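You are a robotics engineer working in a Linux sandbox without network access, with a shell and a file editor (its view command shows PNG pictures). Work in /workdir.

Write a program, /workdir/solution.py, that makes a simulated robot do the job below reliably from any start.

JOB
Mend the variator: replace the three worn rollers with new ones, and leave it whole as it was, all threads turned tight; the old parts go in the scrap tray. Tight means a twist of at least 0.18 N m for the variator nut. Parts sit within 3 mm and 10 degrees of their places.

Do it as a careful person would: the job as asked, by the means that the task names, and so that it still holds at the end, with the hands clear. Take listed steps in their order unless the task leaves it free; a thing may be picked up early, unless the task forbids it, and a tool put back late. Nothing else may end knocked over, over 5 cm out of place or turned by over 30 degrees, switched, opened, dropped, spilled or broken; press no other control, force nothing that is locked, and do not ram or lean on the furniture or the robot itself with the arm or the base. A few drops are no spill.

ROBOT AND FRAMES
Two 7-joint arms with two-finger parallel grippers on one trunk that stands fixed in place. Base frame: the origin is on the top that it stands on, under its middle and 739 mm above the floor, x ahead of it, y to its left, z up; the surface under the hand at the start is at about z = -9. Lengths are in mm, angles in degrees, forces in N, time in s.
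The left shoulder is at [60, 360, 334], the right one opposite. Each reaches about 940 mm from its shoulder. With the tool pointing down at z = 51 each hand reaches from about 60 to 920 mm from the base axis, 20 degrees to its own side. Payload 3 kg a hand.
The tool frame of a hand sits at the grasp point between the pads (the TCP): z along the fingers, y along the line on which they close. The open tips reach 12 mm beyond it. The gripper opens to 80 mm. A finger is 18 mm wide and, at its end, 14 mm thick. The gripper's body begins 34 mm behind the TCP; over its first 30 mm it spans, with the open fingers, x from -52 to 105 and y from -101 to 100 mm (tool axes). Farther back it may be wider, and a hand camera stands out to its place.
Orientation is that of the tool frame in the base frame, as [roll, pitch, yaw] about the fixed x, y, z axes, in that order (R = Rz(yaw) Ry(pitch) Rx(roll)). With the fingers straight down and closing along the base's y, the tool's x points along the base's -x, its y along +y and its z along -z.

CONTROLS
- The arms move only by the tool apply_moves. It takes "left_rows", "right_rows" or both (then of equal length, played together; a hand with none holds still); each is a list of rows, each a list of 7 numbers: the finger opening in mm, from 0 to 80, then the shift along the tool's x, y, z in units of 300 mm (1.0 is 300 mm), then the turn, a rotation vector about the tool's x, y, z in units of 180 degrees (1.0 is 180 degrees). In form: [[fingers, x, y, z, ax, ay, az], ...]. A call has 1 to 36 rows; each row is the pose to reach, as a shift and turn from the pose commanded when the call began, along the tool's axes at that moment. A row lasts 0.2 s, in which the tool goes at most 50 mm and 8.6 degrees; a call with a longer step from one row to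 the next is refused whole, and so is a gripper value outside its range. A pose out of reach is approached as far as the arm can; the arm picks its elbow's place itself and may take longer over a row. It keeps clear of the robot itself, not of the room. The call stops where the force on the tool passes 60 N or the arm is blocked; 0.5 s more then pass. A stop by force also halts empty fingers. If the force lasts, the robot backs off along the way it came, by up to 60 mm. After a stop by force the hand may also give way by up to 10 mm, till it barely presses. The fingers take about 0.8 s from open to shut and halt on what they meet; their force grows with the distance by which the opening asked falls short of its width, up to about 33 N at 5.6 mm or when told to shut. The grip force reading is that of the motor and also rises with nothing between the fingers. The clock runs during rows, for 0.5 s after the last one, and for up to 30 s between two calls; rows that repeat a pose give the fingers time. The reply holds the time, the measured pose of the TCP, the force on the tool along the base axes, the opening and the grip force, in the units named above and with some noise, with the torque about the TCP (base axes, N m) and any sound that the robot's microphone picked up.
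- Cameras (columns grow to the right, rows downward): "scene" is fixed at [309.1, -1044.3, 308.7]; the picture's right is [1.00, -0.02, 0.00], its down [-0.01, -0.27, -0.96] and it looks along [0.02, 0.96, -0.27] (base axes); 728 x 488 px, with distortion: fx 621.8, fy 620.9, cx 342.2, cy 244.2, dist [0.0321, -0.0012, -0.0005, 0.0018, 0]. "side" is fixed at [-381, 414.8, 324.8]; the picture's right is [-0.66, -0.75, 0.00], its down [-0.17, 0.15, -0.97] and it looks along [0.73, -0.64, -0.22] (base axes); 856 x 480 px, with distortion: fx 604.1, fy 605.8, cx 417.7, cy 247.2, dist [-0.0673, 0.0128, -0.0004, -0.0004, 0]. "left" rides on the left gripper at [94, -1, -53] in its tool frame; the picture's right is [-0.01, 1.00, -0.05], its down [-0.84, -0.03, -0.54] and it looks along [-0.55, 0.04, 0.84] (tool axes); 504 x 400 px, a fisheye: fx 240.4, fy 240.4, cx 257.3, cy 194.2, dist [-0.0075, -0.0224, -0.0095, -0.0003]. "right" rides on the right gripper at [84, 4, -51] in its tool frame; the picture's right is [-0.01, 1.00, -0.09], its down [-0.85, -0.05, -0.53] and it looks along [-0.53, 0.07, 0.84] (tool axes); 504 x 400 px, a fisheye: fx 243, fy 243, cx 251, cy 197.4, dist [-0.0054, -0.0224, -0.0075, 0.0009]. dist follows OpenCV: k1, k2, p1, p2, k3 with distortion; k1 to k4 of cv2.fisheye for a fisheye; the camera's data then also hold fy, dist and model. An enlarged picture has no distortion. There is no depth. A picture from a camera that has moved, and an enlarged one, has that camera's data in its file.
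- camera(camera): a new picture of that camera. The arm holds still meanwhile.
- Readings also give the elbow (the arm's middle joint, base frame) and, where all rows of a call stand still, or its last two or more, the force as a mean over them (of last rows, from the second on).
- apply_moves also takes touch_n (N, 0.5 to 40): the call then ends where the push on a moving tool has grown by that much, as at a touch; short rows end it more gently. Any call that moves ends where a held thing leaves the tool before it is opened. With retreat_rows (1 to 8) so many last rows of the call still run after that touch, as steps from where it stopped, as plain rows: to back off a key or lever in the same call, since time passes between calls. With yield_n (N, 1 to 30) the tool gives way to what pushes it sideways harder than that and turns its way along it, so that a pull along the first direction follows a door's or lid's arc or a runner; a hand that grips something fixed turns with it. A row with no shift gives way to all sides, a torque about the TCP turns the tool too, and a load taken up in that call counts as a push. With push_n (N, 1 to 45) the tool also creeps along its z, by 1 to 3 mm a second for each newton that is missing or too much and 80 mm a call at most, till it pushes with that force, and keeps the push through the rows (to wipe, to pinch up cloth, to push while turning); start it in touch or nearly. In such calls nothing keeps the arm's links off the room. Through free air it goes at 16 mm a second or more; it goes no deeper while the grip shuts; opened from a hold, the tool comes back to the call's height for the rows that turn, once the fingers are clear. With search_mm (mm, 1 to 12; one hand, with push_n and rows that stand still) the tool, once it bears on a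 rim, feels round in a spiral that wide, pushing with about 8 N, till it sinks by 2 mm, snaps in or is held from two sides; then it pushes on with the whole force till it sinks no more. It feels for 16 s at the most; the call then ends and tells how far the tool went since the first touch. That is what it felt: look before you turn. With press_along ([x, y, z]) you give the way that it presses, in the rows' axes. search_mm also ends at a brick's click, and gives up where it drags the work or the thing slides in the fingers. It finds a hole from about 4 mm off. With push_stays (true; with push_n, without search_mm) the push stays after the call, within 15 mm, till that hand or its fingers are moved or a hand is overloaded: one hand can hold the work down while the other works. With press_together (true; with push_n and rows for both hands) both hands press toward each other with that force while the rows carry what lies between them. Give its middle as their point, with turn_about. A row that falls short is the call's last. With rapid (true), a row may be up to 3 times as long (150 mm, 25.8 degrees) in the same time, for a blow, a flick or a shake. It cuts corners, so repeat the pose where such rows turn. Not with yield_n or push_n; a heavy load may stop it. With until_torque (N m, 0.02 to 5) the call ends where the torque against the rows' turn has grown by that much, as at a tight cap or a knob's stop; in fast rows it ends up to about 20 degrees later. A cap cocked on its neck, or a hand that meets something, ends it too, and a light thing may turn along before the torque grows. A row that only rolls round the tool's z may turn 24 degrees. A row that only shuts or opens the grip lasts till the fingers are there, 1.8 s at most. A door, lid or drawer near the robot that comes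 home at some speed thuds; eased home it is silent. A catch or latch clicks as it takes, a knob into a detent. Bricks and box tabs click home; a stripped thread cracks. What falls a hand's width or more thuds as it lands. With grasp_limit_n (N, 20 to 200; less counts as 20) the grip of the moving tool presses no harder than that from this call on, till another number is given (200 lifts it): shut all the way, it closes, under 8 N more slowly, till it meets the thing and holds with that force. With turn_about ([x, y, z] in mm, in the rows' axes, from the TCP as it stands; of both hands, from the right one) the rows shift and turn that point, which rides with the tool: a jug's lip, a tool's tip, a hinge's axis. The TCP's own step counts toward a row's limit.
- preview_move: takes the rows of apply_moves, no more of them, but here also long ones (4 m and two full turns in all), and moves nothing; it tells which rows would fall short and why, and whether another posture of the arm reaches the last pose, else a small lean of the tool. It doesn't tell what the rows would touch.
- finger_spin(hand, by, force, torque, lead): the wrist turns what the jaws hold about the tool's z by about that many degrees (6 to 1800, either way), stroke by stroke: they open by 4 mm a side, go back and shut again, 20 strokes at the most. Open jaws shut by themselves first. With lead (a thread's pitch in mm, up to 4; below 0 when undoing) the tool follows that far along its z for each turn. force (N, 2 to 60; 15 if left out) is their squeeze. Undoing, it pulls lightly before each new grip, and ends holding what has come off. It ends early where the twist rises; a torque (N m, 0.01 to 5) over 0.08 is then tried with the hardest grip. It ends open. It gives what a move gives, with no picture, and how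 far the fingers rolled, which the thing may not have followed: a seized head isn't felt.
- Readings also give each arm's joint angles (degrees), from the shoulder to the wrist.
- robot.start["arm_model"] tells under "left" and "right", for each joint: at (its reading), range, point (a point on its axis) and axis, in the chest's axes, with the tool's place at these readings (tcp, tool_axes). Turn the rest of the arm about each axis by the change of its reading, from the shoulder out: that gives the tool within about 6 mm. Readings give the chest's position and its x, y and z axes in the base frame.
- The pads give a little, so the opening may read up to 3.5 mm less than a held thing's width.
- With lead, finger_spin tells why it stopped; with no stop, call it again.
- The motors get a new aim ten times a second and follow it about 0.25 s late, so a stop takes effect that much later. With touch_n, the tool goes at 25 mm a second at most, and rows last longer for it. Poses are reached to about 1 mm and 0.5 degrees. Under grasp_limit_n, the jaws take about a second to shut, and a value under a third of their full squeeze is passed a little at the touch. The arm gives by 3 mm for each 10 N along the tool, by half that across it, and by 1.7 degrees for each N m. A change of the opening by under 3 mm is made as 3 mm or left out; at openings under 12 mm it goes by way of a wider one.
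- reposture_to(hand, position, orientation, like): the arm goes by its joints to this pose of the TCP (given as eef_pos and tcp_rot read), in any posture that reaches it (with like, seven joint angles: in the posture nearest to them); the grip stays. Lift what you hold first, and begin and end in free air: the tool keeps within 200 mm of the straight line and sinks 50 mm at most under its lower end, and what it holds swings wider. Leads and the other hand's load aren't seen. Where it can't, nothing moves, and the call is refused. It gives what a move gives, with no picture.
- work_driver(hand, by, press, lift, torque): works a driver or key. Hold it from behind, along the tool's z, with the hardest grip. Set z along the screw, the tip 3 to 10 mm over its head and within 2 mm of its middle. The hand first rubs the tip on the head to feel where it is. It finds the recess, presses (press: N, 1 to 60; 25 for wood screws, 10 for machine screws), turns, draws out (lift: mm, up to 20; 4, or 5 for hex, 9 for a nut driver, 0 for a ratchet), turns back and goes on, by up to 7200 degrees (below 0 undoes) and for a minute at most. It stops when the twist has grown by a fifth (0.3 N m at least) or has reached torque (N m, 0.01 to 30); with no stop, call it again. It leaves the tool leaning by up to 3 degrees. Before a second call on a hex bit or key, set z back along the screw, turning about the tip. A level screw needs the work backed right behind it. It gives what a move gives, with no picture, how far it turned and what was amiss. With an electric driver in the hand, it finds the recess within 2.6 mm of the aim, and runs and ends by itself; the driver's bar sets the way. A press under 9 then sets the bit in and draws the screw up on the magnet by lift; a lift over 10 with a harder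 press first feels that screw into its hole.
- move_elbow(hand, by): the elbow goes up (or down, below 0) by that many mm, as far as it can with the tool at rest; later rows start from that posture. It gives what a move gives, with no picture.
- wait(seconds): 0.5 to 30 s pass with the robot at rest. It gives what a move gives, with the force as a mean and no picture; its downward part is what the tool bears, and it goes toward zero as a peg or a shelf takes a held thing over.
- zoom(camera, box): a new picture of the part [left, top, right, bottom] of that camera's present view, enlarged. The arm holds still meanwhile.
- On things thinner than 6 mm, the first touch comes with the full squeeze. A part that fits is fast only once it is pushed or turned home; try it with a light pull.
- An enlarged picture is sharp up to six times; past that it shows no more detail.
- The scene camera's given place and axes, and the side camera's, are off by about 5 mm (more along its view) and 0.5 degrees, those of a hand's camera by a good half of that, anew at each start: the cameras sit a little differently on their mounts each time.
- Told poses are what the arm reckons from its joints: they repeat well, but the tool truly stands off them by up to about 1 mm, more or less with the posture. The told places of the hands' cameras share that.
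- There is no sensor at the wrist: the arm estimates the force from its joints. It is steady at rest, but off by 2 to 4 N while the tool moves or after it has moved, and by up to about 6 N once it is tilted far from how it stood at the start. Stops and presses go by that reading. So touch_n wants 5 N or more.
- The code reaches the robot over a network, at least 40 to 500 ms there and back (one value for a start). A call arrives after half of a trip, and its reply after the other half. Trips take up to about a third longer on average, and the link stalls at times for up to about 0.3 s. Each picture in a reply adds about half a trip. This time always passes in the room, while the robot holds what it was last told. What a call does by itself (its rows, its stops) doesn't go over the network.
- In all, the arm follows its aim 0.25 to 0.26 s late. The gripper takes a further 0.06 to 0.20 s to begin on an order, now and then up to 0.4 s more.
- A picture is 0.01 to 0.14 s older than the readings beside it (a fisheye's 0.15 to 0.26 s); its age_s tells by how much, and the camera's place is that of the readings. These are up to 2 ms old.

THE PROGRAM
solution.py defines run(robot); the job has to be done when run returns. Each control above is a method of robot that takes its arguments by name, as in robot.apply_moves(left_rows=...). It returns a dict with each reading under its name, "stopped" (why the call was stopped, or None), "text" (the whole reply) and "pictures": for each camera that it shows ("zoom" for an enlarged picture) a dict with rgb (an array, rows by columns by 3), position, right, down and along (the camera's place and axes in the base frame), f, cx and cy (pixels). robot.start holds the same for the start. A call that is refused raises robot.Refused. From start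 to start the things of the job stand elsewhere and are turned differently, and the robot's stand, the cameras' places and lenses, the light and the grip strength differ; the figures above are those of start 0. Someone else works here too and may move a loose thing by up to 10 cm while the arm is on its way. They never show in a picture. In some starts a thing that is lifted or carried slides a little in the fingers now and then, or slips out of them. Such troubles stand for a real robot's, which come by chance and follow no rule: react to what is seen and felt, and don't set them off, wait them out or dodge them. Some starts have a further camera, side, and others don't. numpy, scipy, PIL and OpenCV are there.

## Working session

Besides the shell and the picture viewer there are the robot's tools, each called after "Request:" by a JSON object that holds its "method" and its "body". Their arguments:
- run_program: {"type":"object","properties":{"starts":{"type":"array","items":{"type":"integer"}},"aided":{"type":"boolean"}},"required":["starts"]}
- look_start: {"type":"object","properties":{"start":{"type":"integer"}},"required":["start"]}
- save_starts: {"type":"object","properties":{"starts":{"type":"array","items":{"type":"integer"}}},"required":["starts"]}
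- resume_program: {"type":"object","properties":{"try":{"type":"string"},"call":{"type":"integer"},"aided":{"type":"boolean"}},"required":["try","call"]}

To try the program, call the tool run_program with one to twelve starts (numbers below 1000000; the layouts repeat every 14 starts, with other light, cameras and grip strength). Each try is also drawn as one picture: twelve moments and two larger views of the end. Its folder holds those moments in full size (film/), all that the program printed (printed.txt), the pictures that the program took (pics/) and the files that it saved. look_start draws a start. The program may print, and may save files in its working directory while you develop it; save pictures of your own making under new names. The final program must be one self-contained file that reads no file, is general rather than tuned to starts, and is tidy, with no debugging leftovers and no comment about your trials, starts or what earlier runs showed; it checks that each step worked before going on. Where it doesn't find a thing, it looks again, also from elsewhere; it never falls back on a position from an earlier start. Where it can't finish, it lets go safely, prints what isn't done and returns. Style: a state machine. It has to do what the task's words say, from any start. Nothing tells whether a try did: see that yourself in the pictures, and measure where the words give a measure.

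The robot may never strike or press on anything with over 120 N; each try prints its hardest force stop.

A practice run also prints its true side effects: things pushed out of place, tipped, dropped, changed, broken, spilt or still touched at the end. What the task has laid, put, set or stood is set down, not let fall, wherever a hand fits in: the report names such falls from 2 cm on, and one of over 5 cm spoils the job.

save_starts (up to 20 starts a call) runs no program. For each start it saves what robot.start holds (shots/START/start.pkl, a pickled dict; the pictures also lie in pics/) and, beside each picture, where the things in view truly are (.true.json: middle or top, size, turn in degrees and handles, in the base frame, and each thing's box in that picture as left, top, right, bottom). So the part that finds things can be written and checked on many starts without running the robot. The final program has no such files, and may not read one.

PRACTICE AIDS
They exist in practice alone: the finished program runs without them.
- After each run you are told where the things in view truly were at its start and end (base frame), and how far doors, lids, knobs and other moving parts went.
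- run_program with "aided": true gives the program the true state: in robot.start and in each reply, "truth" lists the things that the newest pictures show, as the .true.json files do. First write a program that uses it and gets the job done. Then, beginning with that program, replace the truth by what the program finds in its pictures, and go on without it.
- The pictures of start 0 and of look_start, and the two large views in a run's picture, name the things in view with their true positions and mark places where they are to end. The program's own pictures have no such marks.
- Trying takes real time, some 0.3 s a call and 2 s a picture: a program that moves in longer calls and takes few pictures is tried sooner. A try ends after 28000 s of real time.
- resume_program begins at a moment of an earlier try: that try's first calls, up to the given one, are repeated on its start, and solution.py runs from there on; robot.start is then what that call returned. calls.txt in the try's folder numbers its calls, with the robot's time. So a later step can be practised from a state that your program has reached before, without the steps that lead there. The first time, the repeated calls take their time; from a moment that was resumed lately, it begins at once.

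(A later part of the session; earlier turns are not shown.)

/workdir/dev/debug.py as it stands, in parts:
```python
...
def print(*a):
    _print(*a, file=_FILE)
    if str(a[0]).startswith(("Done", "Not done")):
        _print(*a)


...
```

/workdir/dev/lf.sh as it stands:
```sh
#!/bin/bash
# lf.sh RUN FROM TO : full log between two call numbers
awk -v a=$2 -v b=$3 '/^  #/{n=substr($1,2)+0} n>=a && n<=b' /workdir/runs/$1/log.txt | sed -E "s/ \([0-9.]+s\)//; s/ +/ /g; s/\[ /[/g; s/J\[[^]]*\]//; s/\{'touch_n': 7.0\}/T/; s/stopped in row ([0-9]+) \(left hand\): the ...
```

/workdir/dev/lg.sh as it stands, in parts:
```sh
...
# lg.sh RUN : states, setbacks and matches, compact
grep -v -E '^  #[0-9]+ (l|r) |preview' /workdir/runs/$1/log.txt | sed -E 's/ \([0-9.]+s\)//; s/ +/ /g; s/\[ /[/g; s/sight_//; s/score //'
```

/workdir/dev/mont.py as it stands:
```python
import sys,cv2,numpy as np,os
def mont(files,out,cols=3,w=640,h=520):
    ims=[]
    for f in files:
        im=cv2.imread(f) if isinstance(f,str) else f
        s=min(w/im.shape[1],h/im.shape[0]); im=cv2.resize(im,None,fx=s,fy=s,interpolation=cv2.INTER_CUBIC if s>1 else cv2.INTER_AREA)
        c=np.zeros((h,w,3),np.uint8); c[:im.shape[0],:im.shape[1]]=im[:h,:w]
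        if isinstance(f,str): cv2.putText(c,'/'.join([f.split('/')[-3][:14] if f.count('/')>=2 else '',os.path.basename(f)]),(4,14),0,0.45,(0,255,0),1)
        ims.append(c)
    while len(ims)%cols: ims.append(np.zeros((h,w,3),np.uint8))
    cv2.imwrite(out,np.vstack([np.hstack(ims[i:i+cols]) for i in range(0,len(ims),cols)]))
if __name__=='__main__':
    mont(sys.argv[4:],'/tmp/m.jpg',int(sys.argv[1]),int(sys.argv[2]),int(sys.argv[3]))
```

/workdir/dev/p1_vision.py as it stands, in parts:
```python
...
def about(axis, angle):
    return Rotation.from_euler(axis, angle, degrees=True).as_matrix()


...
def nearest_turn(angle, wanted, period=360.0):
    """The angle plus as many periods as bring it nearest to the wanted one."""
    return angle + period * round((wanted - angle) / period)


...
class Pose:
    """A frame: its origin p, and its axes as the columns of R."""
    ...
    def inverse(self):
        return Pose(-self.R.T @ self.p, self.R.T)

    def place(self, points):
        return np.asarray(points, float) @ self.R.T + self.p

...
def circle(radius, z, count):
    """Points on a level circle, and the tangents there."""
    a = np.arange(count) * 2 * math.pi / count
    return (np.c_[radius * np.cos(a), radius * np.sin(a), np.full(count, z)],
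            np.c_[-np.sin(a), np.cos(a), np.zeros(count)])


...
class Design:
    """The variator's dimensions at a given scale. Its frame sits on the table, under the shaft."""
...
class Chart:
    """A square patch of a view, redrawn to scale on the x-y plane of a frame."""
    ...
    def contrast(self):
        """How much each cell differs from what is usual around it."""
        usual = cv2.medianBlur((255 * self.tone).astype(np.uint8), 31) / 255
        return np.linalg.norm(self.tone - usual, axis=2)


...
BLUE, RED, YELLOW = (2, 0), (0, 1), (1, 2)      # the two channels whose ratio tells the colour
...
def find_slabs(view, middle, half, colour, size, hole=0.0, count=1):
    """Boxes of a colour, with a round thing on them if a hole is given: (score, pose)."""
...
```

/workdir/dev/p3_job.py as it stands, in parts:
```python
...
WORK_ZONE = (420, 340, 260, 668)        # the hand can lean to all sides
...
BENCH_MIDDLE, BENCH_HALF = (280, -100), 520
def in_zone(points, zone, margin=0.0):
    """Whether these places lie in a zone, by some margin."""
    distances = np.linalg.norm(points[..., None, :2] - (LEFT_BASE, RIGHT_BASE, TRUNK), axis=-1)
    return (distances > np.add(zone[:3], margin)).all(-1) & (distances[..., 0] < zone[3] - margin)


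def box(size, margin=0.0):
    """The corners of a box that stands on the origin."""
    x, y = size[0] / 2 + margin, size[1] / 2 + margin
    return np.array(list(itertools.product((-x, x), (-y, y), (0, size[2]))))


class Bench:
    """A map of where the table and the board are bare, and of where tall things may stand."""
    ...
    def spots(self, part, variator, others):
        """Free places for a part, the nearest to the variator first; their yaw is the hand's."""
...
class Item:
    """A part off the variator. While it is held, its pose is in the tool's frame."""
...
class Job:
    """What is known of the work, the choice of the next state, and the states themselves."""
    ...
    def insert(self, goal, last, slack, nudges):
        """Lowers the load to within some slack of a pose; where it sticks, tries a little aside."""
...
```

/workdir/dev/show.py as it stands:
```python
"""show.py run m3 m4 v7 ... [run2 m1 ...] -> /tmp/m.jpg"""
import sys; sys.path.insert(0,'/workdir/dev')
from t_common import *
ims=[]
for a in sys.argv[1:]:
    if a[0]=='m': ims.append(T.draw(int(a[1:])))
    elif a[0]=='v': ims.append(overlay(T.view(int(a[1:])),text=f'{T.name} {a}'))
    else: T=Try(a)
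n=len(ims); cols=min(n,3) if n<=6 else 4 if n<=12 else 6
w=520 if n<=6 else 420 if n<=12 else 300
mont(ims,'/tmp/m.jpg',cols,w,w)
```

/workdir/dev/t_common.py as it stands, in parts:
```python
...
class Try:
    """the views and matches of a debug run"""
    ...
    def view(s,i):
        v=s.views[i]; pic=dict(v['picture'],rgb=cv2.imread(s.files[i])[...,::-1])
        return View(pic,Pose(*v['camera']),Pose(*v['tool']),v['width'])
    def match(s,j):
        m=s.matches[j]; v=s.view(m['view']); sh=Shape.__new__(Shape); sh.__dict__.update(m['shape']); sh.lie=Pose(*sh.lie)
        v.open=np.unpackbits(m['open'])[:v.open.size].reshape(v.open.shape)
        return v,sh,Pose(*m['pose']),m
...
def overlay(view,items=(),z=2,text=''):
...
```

View /tmp/m.jpg

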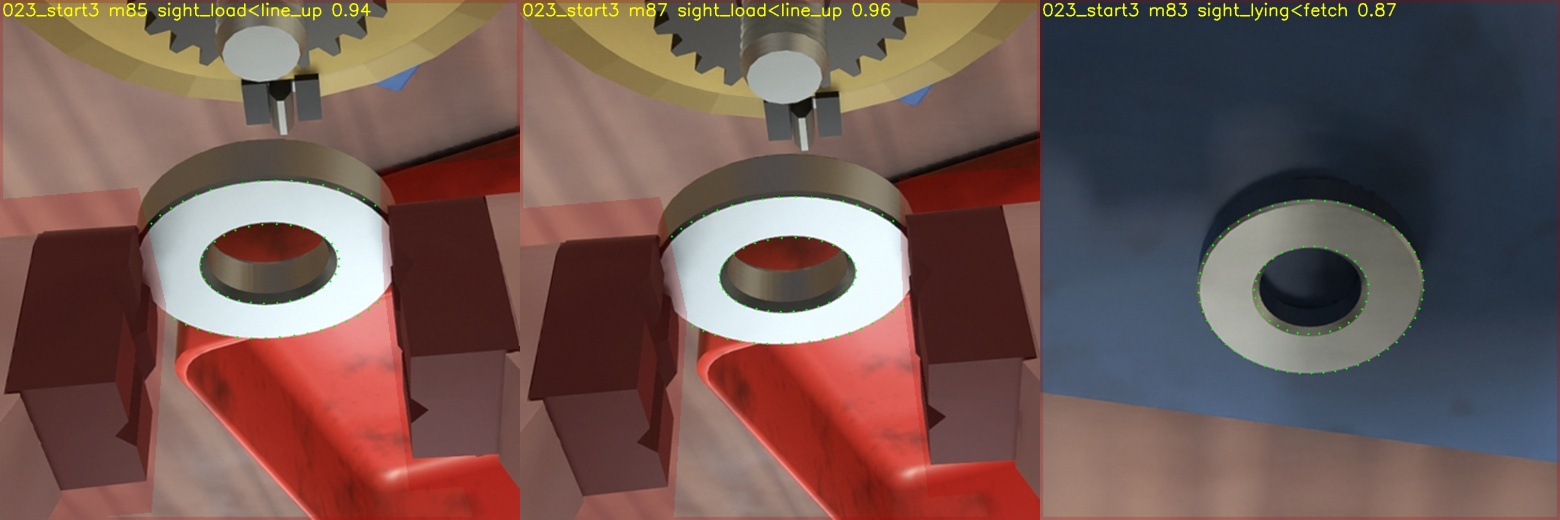

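```bash
cd /workdir && cat > dev/slides.py <<'E'
"""slides.py RUN.. : true in-hand places, compact"""
import sys; sys.path.insert(0,'/workdir/dev')
from t_common import *
for r in sys.argv[1:]:
  for d in sorted(glob.glob(f'/workdir/runs/{r}*')):
    T=Try(d); out=[]; last=None
    for i,v in enumerate(T.views):
        tool=Pose(*v['tool'])
        for t in v['truth']:
            if 'centre' in t and np.linalg.norm(t['centre']-tool.p)<30 and v['width']>5 and 'pulley' not in t['name']:
                p=tool.inverse().place(t['centre']); n=t['name'].split()[0 if 'roller' in t['name'] else 1][:4]
                if last and last[0]==n and v['call']-last[2]<3: continue
                last=(n,p,v['call']); out.append(f"#{v['call']} {n} {p[0]:.1f},{p[2]:.1f}"+(f" t{t['tilt']}" if t['tilt']%90>1 and t['tilt']%90<89 else ''))
    print(T.name,' | '.join(out))
E
python3 dev/slides.py 023 018_start3 018_start11 016
```

```text
023_start0 #185 worn -11.2,16.2 | #202 worn -11.5,16.1
023_start11 #179 worn -11.2,15.1 | #196 worn -11.5,15.9 t92 | #213 worn -11.0,15.5 t88 | #242 crea -9.1,14.2 | #274 crea -8.9,13.9 | #302 crea -10.6,13.4 | #329 plat 0.1,12.0 | #344 plat 0.1,12.1 | #369 gear 0.8,9.6 | #403 wash 0.3,11.9 | #435 nut 0.7,9.9
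023_start12 #176 worn -11.6,15.9 | #197 worn -11.5,14.8 | #214 worn -10.7,15.8 | #244 crea -9.3,13.2 | #271 crea -9.5,12.9 | #302 crea -10.0,14.2 | #328 plat -0.5,11.9 | #343 plat 0.1,11.3 | #368 gear 0.1,10.2 | #402 wash -0.7,11.4 | #436 nut -0.1,10.4
023_start2 #206 worn -11.8,16.4 | #223 worn -12.4,15.6 | #240 worn -10.6,16.0 t88 | #269 crea -9.2,14.6 | #316 crea -10.3,13.4 | #345 crea -9.2,14.0 | #371 plat 0.4,11.0 | #386 plat -0.0,11.8 | #411 gear 1.0,10.3 | #445 wash -0.3,10.9 | #477 nut 1.1,11.2
023_start3 #193 worn -11.8,16.0 | #214 worn -10.2,16.3 | #231 worn -11.1,15.6 | #260 crea -8.9,13.4 | #303 crea -9.4,13.6 | #348 crea -8.6,13.6 | #373 plat 0.6,12.4 | #389 plat 0.6,12.9 | #414 gear 0.8,9.2 | #448 wash 0.1,12.8 | #483 wash 0.4,12.7 t2
023_start4 #185 worn -10.1,15.7 t92 | #202 worn -10.6,16.2 | #209 worn -10.9,15.8 | #226 worn -12.0,15.6 | #255 crea -9.4,13.3 | #310 crea -10.7,13.0
023_start5 #218 worn -10.6,14.1 t93 | #239 worn -9.7,15.3 | #256 worn -9.9,15.1 | #285 crea -7.8,12.7 | #310 crea -8.6,12.1 | #337 crea -9.2,12.5 | #369 plat 1.8,10.9 | #385 plat 1.7,10.9 | #410 gear 1.0,7.6 | #456 wash 0.3,10.3 | #488 nut 0.4,8.8
023_start6 #191 worn -10.4,15.7 | #212 worn -9.9,15.1 | #229 worn -10.4,15.6 t88 | #258 crea -9.9,12.3 | #283 crea -10.7,12.6 | #312 crea -9.5,13.8 | #337 plat -1.0,11.2 | #352 plat -1.1,11.4 | #377 gear 0.1,8.8 | #411 wash -0.6,10.7 | #445 nut -1.1,9.4
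018_start3 #193 worn -10.9,15.2 t86 | #214 worn -10.8,15.7 t88 | #231 worn -12.2,19.1 | #238 worn -12.4,19.1 | #243 worn -12.6,19.1 | #250 worn -13.3,18.7 | #255 worn -12.5,18.4 | #262 worn -13.2,18.5 | #307 worn -5.3,10.1
018_start11 #179 worn -10.0,15.7 | #196 worn -11.7,15.2 | #213 worn -10.4,14.6 t87 | #274 crea -8.9,14.3 | #304 crea -8.8,13.4 | #482 crea -10.3,13.8
016_start11 #178 worn -11.0,15.0 | #195 worn -11.1,15.7
016_start12 #177 worn -10.4,16.2 | #198 worn -10.7,15.1 t92 | #215 worn -11.3,14.8 | #247 crea -8.8,13.6 | #274 crea -10.1,13.3 | #304 crea -9.5,13.4 | #330 plat -0.2,11.6 | #363 plat 0.2,11.7 | #415 plat -0.3,11.5 | #448 plat -0.7,10.7 | #499 plat 0.2,11.2
016_start2 #193 worn -10.4,15.8 | #210 worn -10.8,15.9 t93 | #227 worn -12.0,15.1 t93 | #256 crea -9.6,14.6 | #301 crea -10.6,14.1 | #332 crea -9.8,14.8 | #358 plat 0.4,12.3 | #394 plat 0.2,12.2 | #446 plat 0.6,11.7 | #496 gear 1.2,9.6
```

```bash
cd /workdir && cat dev/t_bench.py | head -40
```

```text
import sys; sys.path.insert(0,'/workdir/dev')
from t_common import *
ims=[]
for n in (2,6,7,10,11,12):
    T=Try(f'011_start{n}'); wide=T.view(0)
    import json
    tr={t['name']:t for f in glob.glob(f'/workdir/shots/{n}/pics/*.true.json') for t in json.load(open(f)) if 'centre' in t}
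    tr.update({t['name']:t for v in T.views for t in v['truth'] if 'centre' in t})
    table=tr['variator pulley']['foot_top_z'][0]; D=Design(tr['variator pulley']['size'][0]/145)
    J=Job.__new__(Job); J.table=table; J.design=D
    t0=time.time()
    J.look=lambda p=None:T.view(1); V,_=J.find_blue(wide,D.variator[4],D.foot,62)
    J.look=lambda p=None:T.view(2); B,close=J.find_blue(wide,D.board_edges,D.board)
    J.sight_tray(wide,BENCH_MIDDLE,BENCH_HALF)
    0 and print(n,V.p,round(V.yaw),tr['variator pulley']['centre'],tr['variator pulley']['yaw'],B.p,round(B.yaw),tr['blue roller board']['centre'],tr['blue roller board']['yaw'],'tray',tr['scrap tray']['centre'],tr['scrap tray']['yaw'],tr['scrap tray']['size'])
    bl=find_blobs(wide,(*BENCH_MIDDLE,table+12),BENCH_HALF,12,24)
    b=Bench(wide,close,B,V,D)
    im=Chart(wide,Pose((*BENCH_MIDDLE,table)),BENCH_HALF,2).rgb[...,::-1].copy()
    im[b.bare[0]]+=(0,35,0); im[b.bare[1]]+=(0,50,50); im[b.tall]*=0.5
    im=np.clip(im,0,255).astype(np.uint8)
    px=lambda p:tuple(int(v) for v in (p[:2]-b.points[0,0,:2])/2)
    for p in bl: cv2.circle(im,px(p),6,(255,0,255),1)
    if not in_zone(V.p,WORK_ZONE):
        w=b.work_place(V,[],0); print('  slide',w and w.p)
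        if w is not None: V=w
    cv2.polylines(im,[cv2.convexHull(np.array([px(p) for p in V.place(box(D.foot))]))],True,(255,255,255))
    lying=[]
    for name in ('plate','nut','washer','gear'):
        c=b.spots(D.parts[name],V,lying)
        if not c: print('  none',name); continue
        p=c[0].p; lying.append(Item(name,D.parts[name],c[0])); print('  ',name,round(c[0].yaw),p,len(c),end=';')
        cv2.circle(im,px(p),int(D.parts[name].radius/2),(0,0,255),2)
    print(round(time.time()-t0,1)); ims.append(im[:,100:430])
mont(ims,'/tmp/m.jpg',3,400,630)
```

```bash
cd /workdir && cat >> dev/t_common.py <<'E'
def job_at(run,call):
    import zlib,io
    jobs=pickle.load(open(f'/workdir/runs/{run}/percept.pkl','rb'))['jobs']
    u=pickle.Unpickler(io.BytesIO(zlib.decompress(jobs[max(k for k in jobs if k<=call)])))
    u.persistent_load=lambda name: None if name=='robot' else globals()[name]
    J=Job.__new__(Job); J.__dict__.update(u.load()); return J
E
cat > dev/bench_pic.py <<'E'
"""bench_pic.py RUN_startN... : the bench maps, made anew from the survey's views, with the true leaflet"""
import sys; sys.path.insert(0,'/workdir/dev')
from t_common import *
ims=[]
for r in sys.argv[1:]:
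    T=Try(r); J=job_at(r,160)
    ms=[m for m in T.matches if 'find_blue' in m['who']]; close=T.view(ms[-1]['view'])
    wi=max(i for i in range(ms[-1]['view']) if T.views[i]['picture'].get('model')=='fisheye'); wide=T.view(wi)
    tr={t['name']:t for v in T.views[:wi+1] for t in v['truth'] if 'centre' in t}
    im=Chart(wide,Pose((*BENCH_MIDDLE,J.table)),BENCH_HALF,2).rgb[...,::-1].copy()
    b=Bench(wide,close,J.bench.board,J.variator,J.design); V,D=J.variator,J.design
    im[b.bare[0]]+=(0,35,0); im[b.bare[1]]+=(0,50,50); im[b.tall]*=0.5
    im=np.clip(im,0,255).astype(np.uint8)
    px=lambda p:tuple(int(v) for v in (p[:2]-b.points[0,0,:2])/2)
    L=tr['variator leaflet']; cv2.polylines(im,[cv2.convexHull(np.array([px(p) for p in Pose(L['centre'],about('z',L['yaw'])).place(box(L['size']))]))],True,(255,0,255))
    lying=[]
    for name in ('plate','nut','washer','gear'):
        c=b.spots(D.parts[name],V,lying)
        if not c: print('  none',name); continue
        p=c[0].p; lying.append(Item(name,D.parts[name],c[0]))
        cv2.circle(im,px(p),int(D.parts[name].radius/2),(0,0,255),2)
    ims.append(im[40:480,100:480])
n=len(ims); mont(ims,'/tmp/m.jpg',min(n,4),380,440)
E
python3 dev/bench_pic.py 023_start4 023_start2 023_start3 023_start0; cp /tmp/m.jpg /tmp/m1.jpg; python3 dev/show.py 023_start2 v24 v27 v28
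```

```text
(no output)
```

View /tmp/m1.jpg

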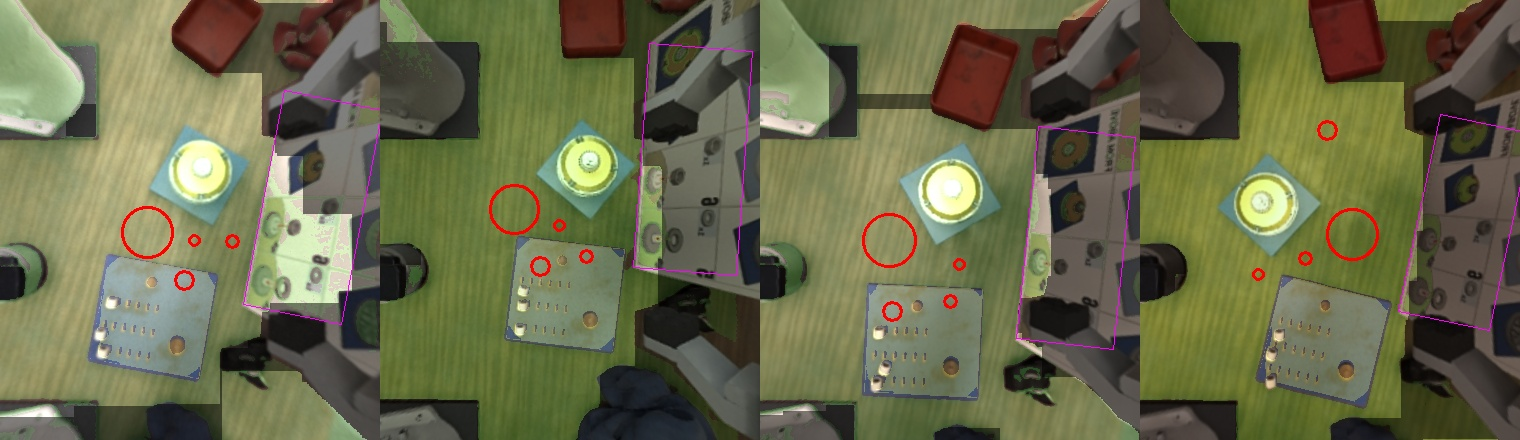

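```bash
cd /workdir && cat > /tmp/t.py <<'E'
import sys; sys.path.insert(0,'/workdir/dev')
from t_common import *
ims=[]
for r in '023_start0 014_start1 023_start2 023_start3 023_start4 023_start5 023_start6 011_start7 011_start10 023_start11'.split():
    T=Try(r); wide=T.view(0)
    c=Chart(wide,Pose((*BENCH_MIDDLE,-5)),BENCH_HALF,2); im=c.rgb[...,::-1].copy(); k=c.contrast()
    im[k>0.1]=(0,255,255); im[k>0.16]=(0,0,255)
    ims.append(im.astype(np.uint8)[60:460,150:450])
mont(ims,'/tmp/m.jpg',5,300,400)
E
python3 /tmp/t.py
```

```text
(no output)
```

View /tmp/m.jpg

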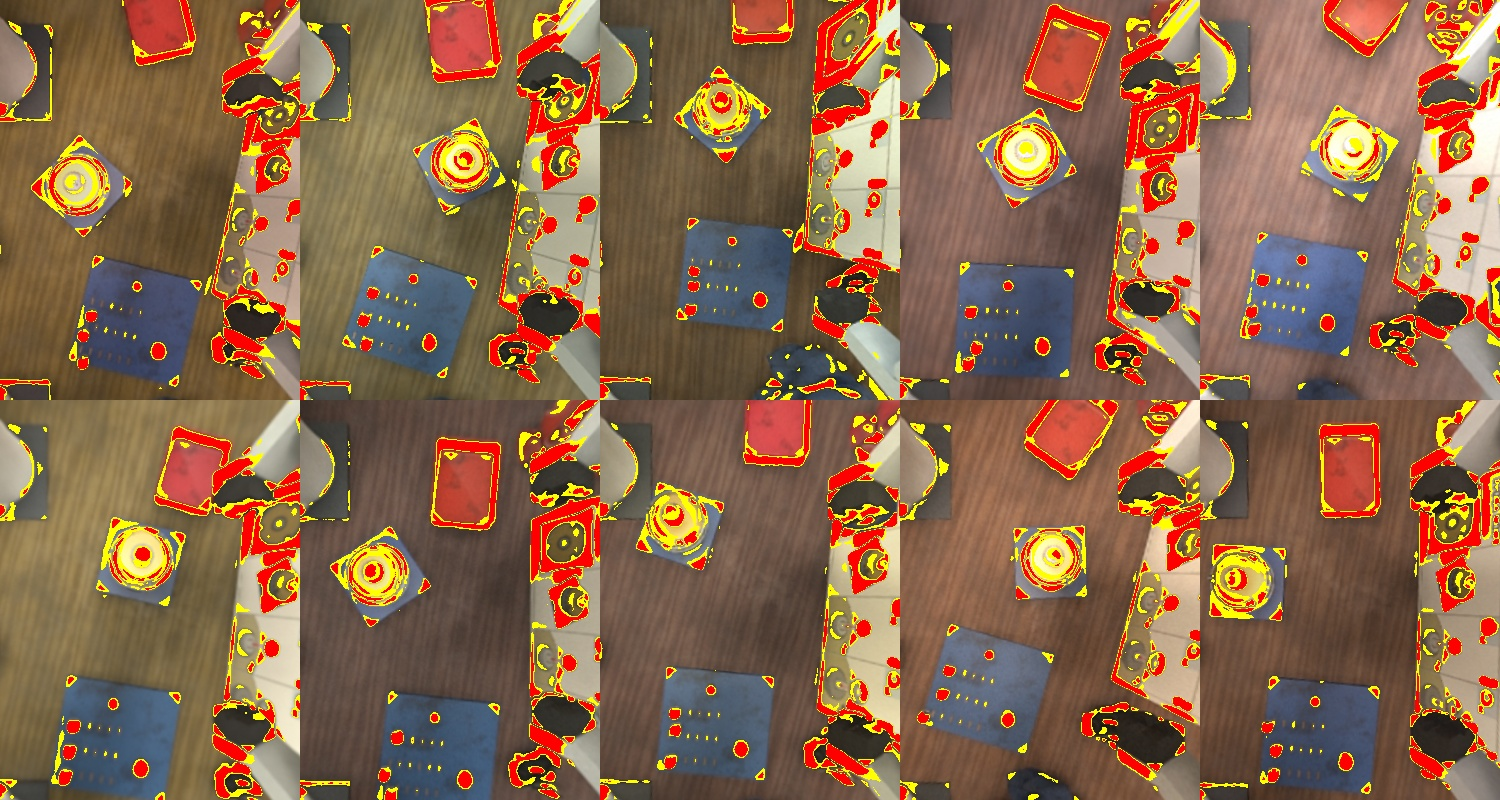

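```bash
cd /workdir && cat > /tmp/t.py <<'E'
import sys; sys.path.insert(0,'/workdir/dev')
from t_common import *
J=job_at('023_start0',8); b=J.bench
im=np.zeros(b.tall.shape+(3,),np.uint8); im[b.bare[0]]=(0,120,0); im[b.tall]+=np.array((120,0,0),np.uint8); im[in_zone(b.points,WORK_ZONE,8)]+=np.array((0,0,100),np.uint8)
T=Try('023_start2')
mont([im[100:400,130:430],overlay(T.view(27)),overlay(T.view(28))],'/tmp/m.jpg',3,500,500)
print([ (v['call'],t['centre'],t['tilt']) for v in T.views[22:29] for t in v['truth'] if t['name']=='ramp plate'])
E
python3 /tmp/t.py
```

```text
Traceback (most recent call last):
  File "/tmp/t.py", line 4, in <module>
    im=np.zeros(b.tall.shape+(3,),np.uint8); im[b.bare[0]]=(0,120,0); im[b.tall]+=np.array((120,0,0),np.uint8); im[in_zone(b.points,WORK_ZONE,8)]+=np.array((0,0,100),np.uint8)
                ^^^^^^
AttributeError: 'NoneType' object has no attribute 'tall'
```

View /tmp/m.jpg

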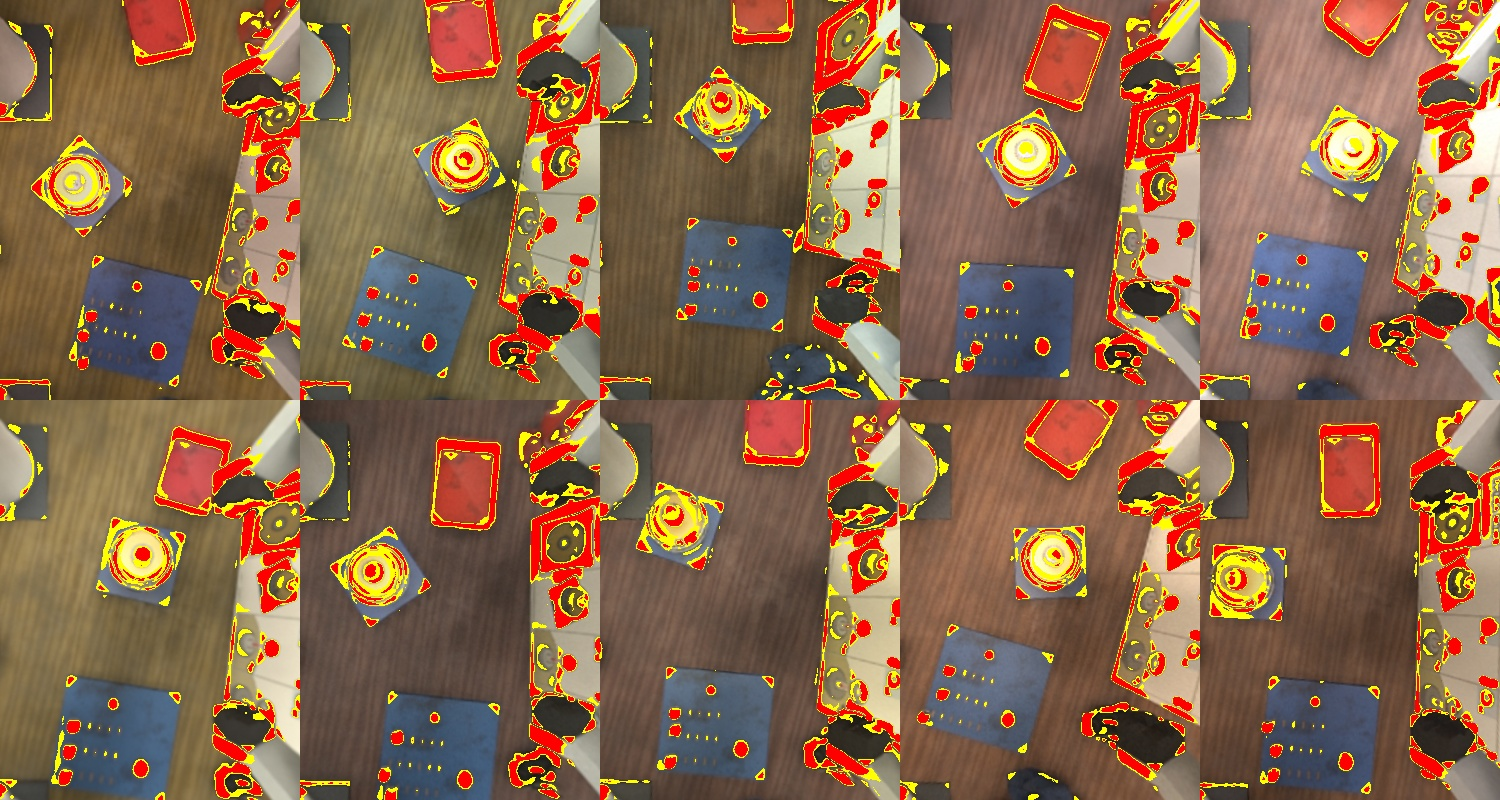

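```bash
cd /workdir && dev/lf.sh 023_start0 6 14 90 | grep -v "^ #[0-9]* [al]"; sed -i "s/'023_start0',8/'023_start0',12/" /tmp/t.py && python3 /tmp/t.py
```

```text
 #9 v2 m0 find_blue<survey 0.83 at [224.1 -132. -13.4] off [6.3 7.6 9. ] yaw -47.3 tilt 0.
 #10 v3 m1 find_blue<survey 0.96 at [331.3 138.3 -10.3] off [1.6 -0.3 12.1] yaw 103.7 tilt
SLIDE_NEAR
MEASURE
 #13 v4 m2 measure<run 0.87 at [223.8 -129.1 -10.5] off [-6.3 -1.2 5.7] yaw -47.2 tilt 0.5
[(158, [370.0, -199.0, 50.0], 0), (161, [370.0, -199.0, 50.0], 0), (162, [370.0, -199.0, 50.0], 0), (181, [228.0, -121.0, 1.0], 0), (182, [228.0, -121.0, 1.0], 0), (186, [228.0, -121.0, 1.0], 0), (187, [228.0, -121.0, 1.0], 0)]
```

View /tmp/m.jpg

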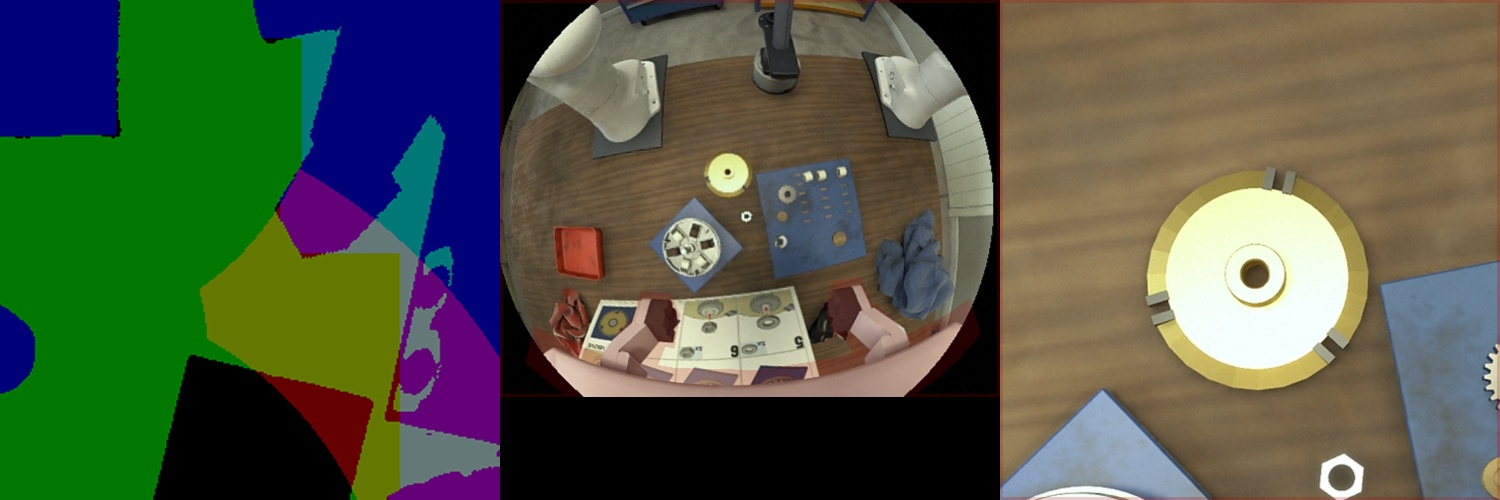

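```bash
cd /workdir && for s in 0 2 3 4 5 6 11 12; do echo -n "$s: "; awk '/^[A-Z_]+$/{st=$1} st=="SCRAP" && /touch_n/' runs/023_start$s/log.txt | sed -E 's/.*apply([0-9]+) t[0-9.]+ \[ *([^]]*)\] y([-0-9.]+) l([-0-9.]+).*7.0\} (stopped in row ([0-9]+))?.*/\2 l\4 \6\/\1;/' | tr -s ' ' | tr '\n' ' '; echo; done; python3 - <<'E'
import sys; sys.path.insert(0,'/workdir/dev')
from t_common import *
for s in (0,2,3,4,5,6,11,12):
    T=Try(f'023_start{s}'); out=[]
    for m in T.matches:
        if len(m['shape']['points'])==24*5+36:
            t=[t for t in T.views[m['view']]['truth'] if t['name']=='starter gear']
            if t: out.append(f"{m['who'][6:10]} {nearest_turn(Pose(*m['pose']).yaw-t[0]['yaw'],0,15):.1f} ({m['score']:.2f})")
    print(s,*out)
T=Try('023_start0'); print([(round(float(s),2),p.p) for s,p in find_slabs(T.view(0),(*BENCH_MIDDLE,-5),BENCH_HALF,BLUE,Design(1).foot,62,count=3)])
E
```

```text
0: 355.7 -418.3 23.6 l36.1 30/30; 370.2 -459.9 23.5 l36.1 /30; 
2: 358. -462.4 26.4 l36.2 30/30; 358.4 -463.4 44.3 l36.2 20/30; 356.9 -462.3 43.4 l36.2 21/30; 
3: 394.6 -408.8 29.8 l25.4 /30; 385.7 -380.5 29.5 l25.0 31/31; 378. -353.1 29.5 l25.1 30/30; 
4: 383.8 -426.1 25.5 l36.1 /30; 384.2 -428.5 43.8 l36.6 21/31; 383.6 -427.6 24.9 l36.2 /30; 371.6 -450.2 28.7 l36.3 31/31; 
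5: 450. -372.3 28.7 l25.1 /30; 441.6 -346.2 29. l25.1 /31; 432.9 -316.8 28.4 l25.0 /31; 
6: 389. -355.6 24. l25.3 /30; 386.4 -328.2 23.5 l25.0 /31; 382.8 -298.4 23.8 l24.8 30/30; 
11: 354.6 -383.2 27. l25.1 30/30; 357.3 -353. 27.6 l25.2 30/30; 354.9 -323.6 26.8 l24.8 31/31; 
12: 338.2 -357.8 30.4 l24.9 31/31; 323.7 -331.5 29.9 l25.2 31/31; 312.7 -303.7 30.2 l25.2 31/31; 
0 on_s 5.1 (0.59) lyin 5.4 (0.79)
2 on_s 4.9 (0.66) lyin 4.7 (0.74) lyin 4.7 (0.75) load 5.2 (0.85) on_s 5.1 (0.63)
3 on_s 5.1 (0.59) lyin 4.9 (0.74) lyin 4.9 (0.73) load 5.5 (0.88) on_s 5.2 (0.59)
4 on_s 5.0 (0.63) lyin 5.0 (0.82)
5 on_s 4.6 (0.58) lyin 4.5 (0.61) lyin 4.5 (0.59) load 4.7 (0.65) on_s 5.0 (0.57)
6 on_s 4.5 (0.62) lyin 5.3 (0.76) lyin 5.3 (0.75) load 4.7 (0.93) on_s 5.3 (0.60)
11 on_s 5.0 (0.55) lyin 4.3 (0.70) lyin 4.3 (0.73) load 5.0 (0.76) on_s 4.5 (0.57)
12 on_s 5.0 (0.63) lyin 4.5 (0.68) lyin 4.5 (0.65) load 4.5 (0.94) on_s 4.6 (0.64)
[(0.16, array([ 225. , -127.5,   -5. ])), (0.15, array([ 307.5, -215. ,   -5. ])), (0.15, array([300., -40.,  -5.]))]
```

```bash
cd /workdir && cat > /tmp/t.py <<'E'
import sys; sys.path.insert(0,'/workdir/dev')
from t_common import *
import collections
res=collections.defaultdict(list)
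for s in (2,3,4,5,6,11,12):
    T=Try(f'023_start{s}')
    for j,m in enumerate(T.matches):
        if not m['who'].startswith('sight_load'): continue
        v,sh,p,_=T.match(j); tool=v.tool; g=[Pose(*x) for x in m['guesses']]
        t=min((t for t in T.views[m['view']]['truth'] if 'centre' in t),key=lambda t:np.linalg.norm(t['centre']-tool.p))
        sp=list(m['spread']); sp[0]=3; sp[2]=4
        s2,p2=match(v,sh,g,6,sp,tool.R)
        loc=lambda q:tool.inverse().place(q.place(sh.middle))
        res[t['name']].append(f"{s}: {(loc(p)-loc(g[0]))[0]:.1f} t{p.tilt:.1f} > {(loc(p2)-loc(g[0]))[0]:.1f},{(loc(p2)-loc(g[0]))[2]:.1f} t{p2.tilt:.1f}")
for k,v in res.items(): print(k,' | '.join(v))
E
python3 /tmp/t.py
```

```text
cream roller 2: 0.4 t0.3 > 0.7,-0.1 t0.3 | 2: 0.0 t0.5 > 0.6,-0.7 t0.5 | 2: 0.6 t0.8 > 1.2,-0.3 t0.7 | 3: 0.1 t0.3 > 1.2,-0.6 t0.5 | 3: 0.3 t0.6 > 1.7,-0.8 t1.3 | 3: 0.7 t0.4 > 1.3,-0.6 t0.4 | 4: 0.4 t0.5 > 0.9,-0.5 t0.5 | 4: 0.1 t9.8 > 0.7,-0.6 t9.8 | 5: 0.5 t1.0 > 1.7,-1.3 t0.6 | 5: 0.1 t10.1 > 1.6,-1.4 t10.1 | 5: -0.1 t0.4 > 1.6,-1.6 t0.1 | 6: 0.6 t0.8 > 1.3,-0.8 t0.7 | 6: 0.7 t9.9 > 1.4,-0.9 t9.9 | 6: 0.4 t9.7 > 1.6,-1.0 t9.6 | 11: 0.2 t0.4 > 0.5,-0.5 t0.4 | 11: 0.3 t0.4 > 0.9,-0.7 t0.4 | 11: 0.0 t9.9 > 0.8,-0.8 t10.0 | 12: -0.2 t0.4 > 1.2,-0.7 t0.2 | 12: 0.4 t0.4 > 1.0,-0.7 t0.1 | 12: 0.6 t9.9 > 1.3,-0.7 t9.9
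ramp plate 2: 0.3 t0.1 > 0.3,-0.3 t0.1 | 2: -0.3 t0.2 > -0.3,0.1 t0.2 | 3: 0.3 t0.3 > 0.3,-0.3 t0.3 | 3: -0.0 t0.5 > -0.0,-0.0 t0.4 | 5: 1.2 t0.6 > 1.2,-0.7 t0.6 | 5: 0.1 t0.3 > 0.1,0.0 t0.3 | 6: -0.1 t0.3 > -0.0,-0.3 t0.3 | 6: 0.3 t0.5 > 0.4,-0.1 t0.7 | 11: 0.2 t0.3 > 0.2,-0.2 t0.3 | 11: -0.0 t0.4 > -0.0,0.0 t0.4 | 12: 0.1 t0.7 > 0.1,-0.0 t0.8 | 12: -0.0 t0.0 > -0.0,0.0 t0.0
starter gear 2: 0.1 t0.6 > 1.5,-1.1 t0.6 | 3: 0.4 t0.3 > 1.9,-1.2 t0.1 | 5: -0.1 t1.1 > 2.5,-2.0 t0.6 | 6: 0.4 t0.2 > 2.3,-1.2 t0.3 | 11: 0.1 t0.6 > 1.1,-1.0 t0.4 | 12: 0.2 t0.5 > 1.7,-1.2 t0.4
thick washer 2: -0.8 t0.9 > -0.6,-0.1 t0.9 | 3: 2.0 t2.5 > -0.9,2.0 t1.3 | 3: -0.4 t4.0 > -1.6,0.8 t3.6 | 5: -0.7 t0.3 > -0.4,-0.2 t0.5 | 6: -1.0 t0.8 > -0.9,-0.1 t0.8 | 11: -0.8 t1.1 > -0.4,-0.3 t1.3 | 12: 0.0 t0.6 > -0.2,0.2 t0.5
variator nut 2: 0.4 t0.3 > -0.2,0.4 t0.2 | 5: -0.9 t0.4 > -1.2,0.2 t0.4 | 6: -0.7 t0.6 > -1.3,0.4 t0.6 | 11: 0.4 t0.2 > -0.3,0.6 t0.6 | 12: 0.6 t0.6 > -0.1,0.5 t0.3
```

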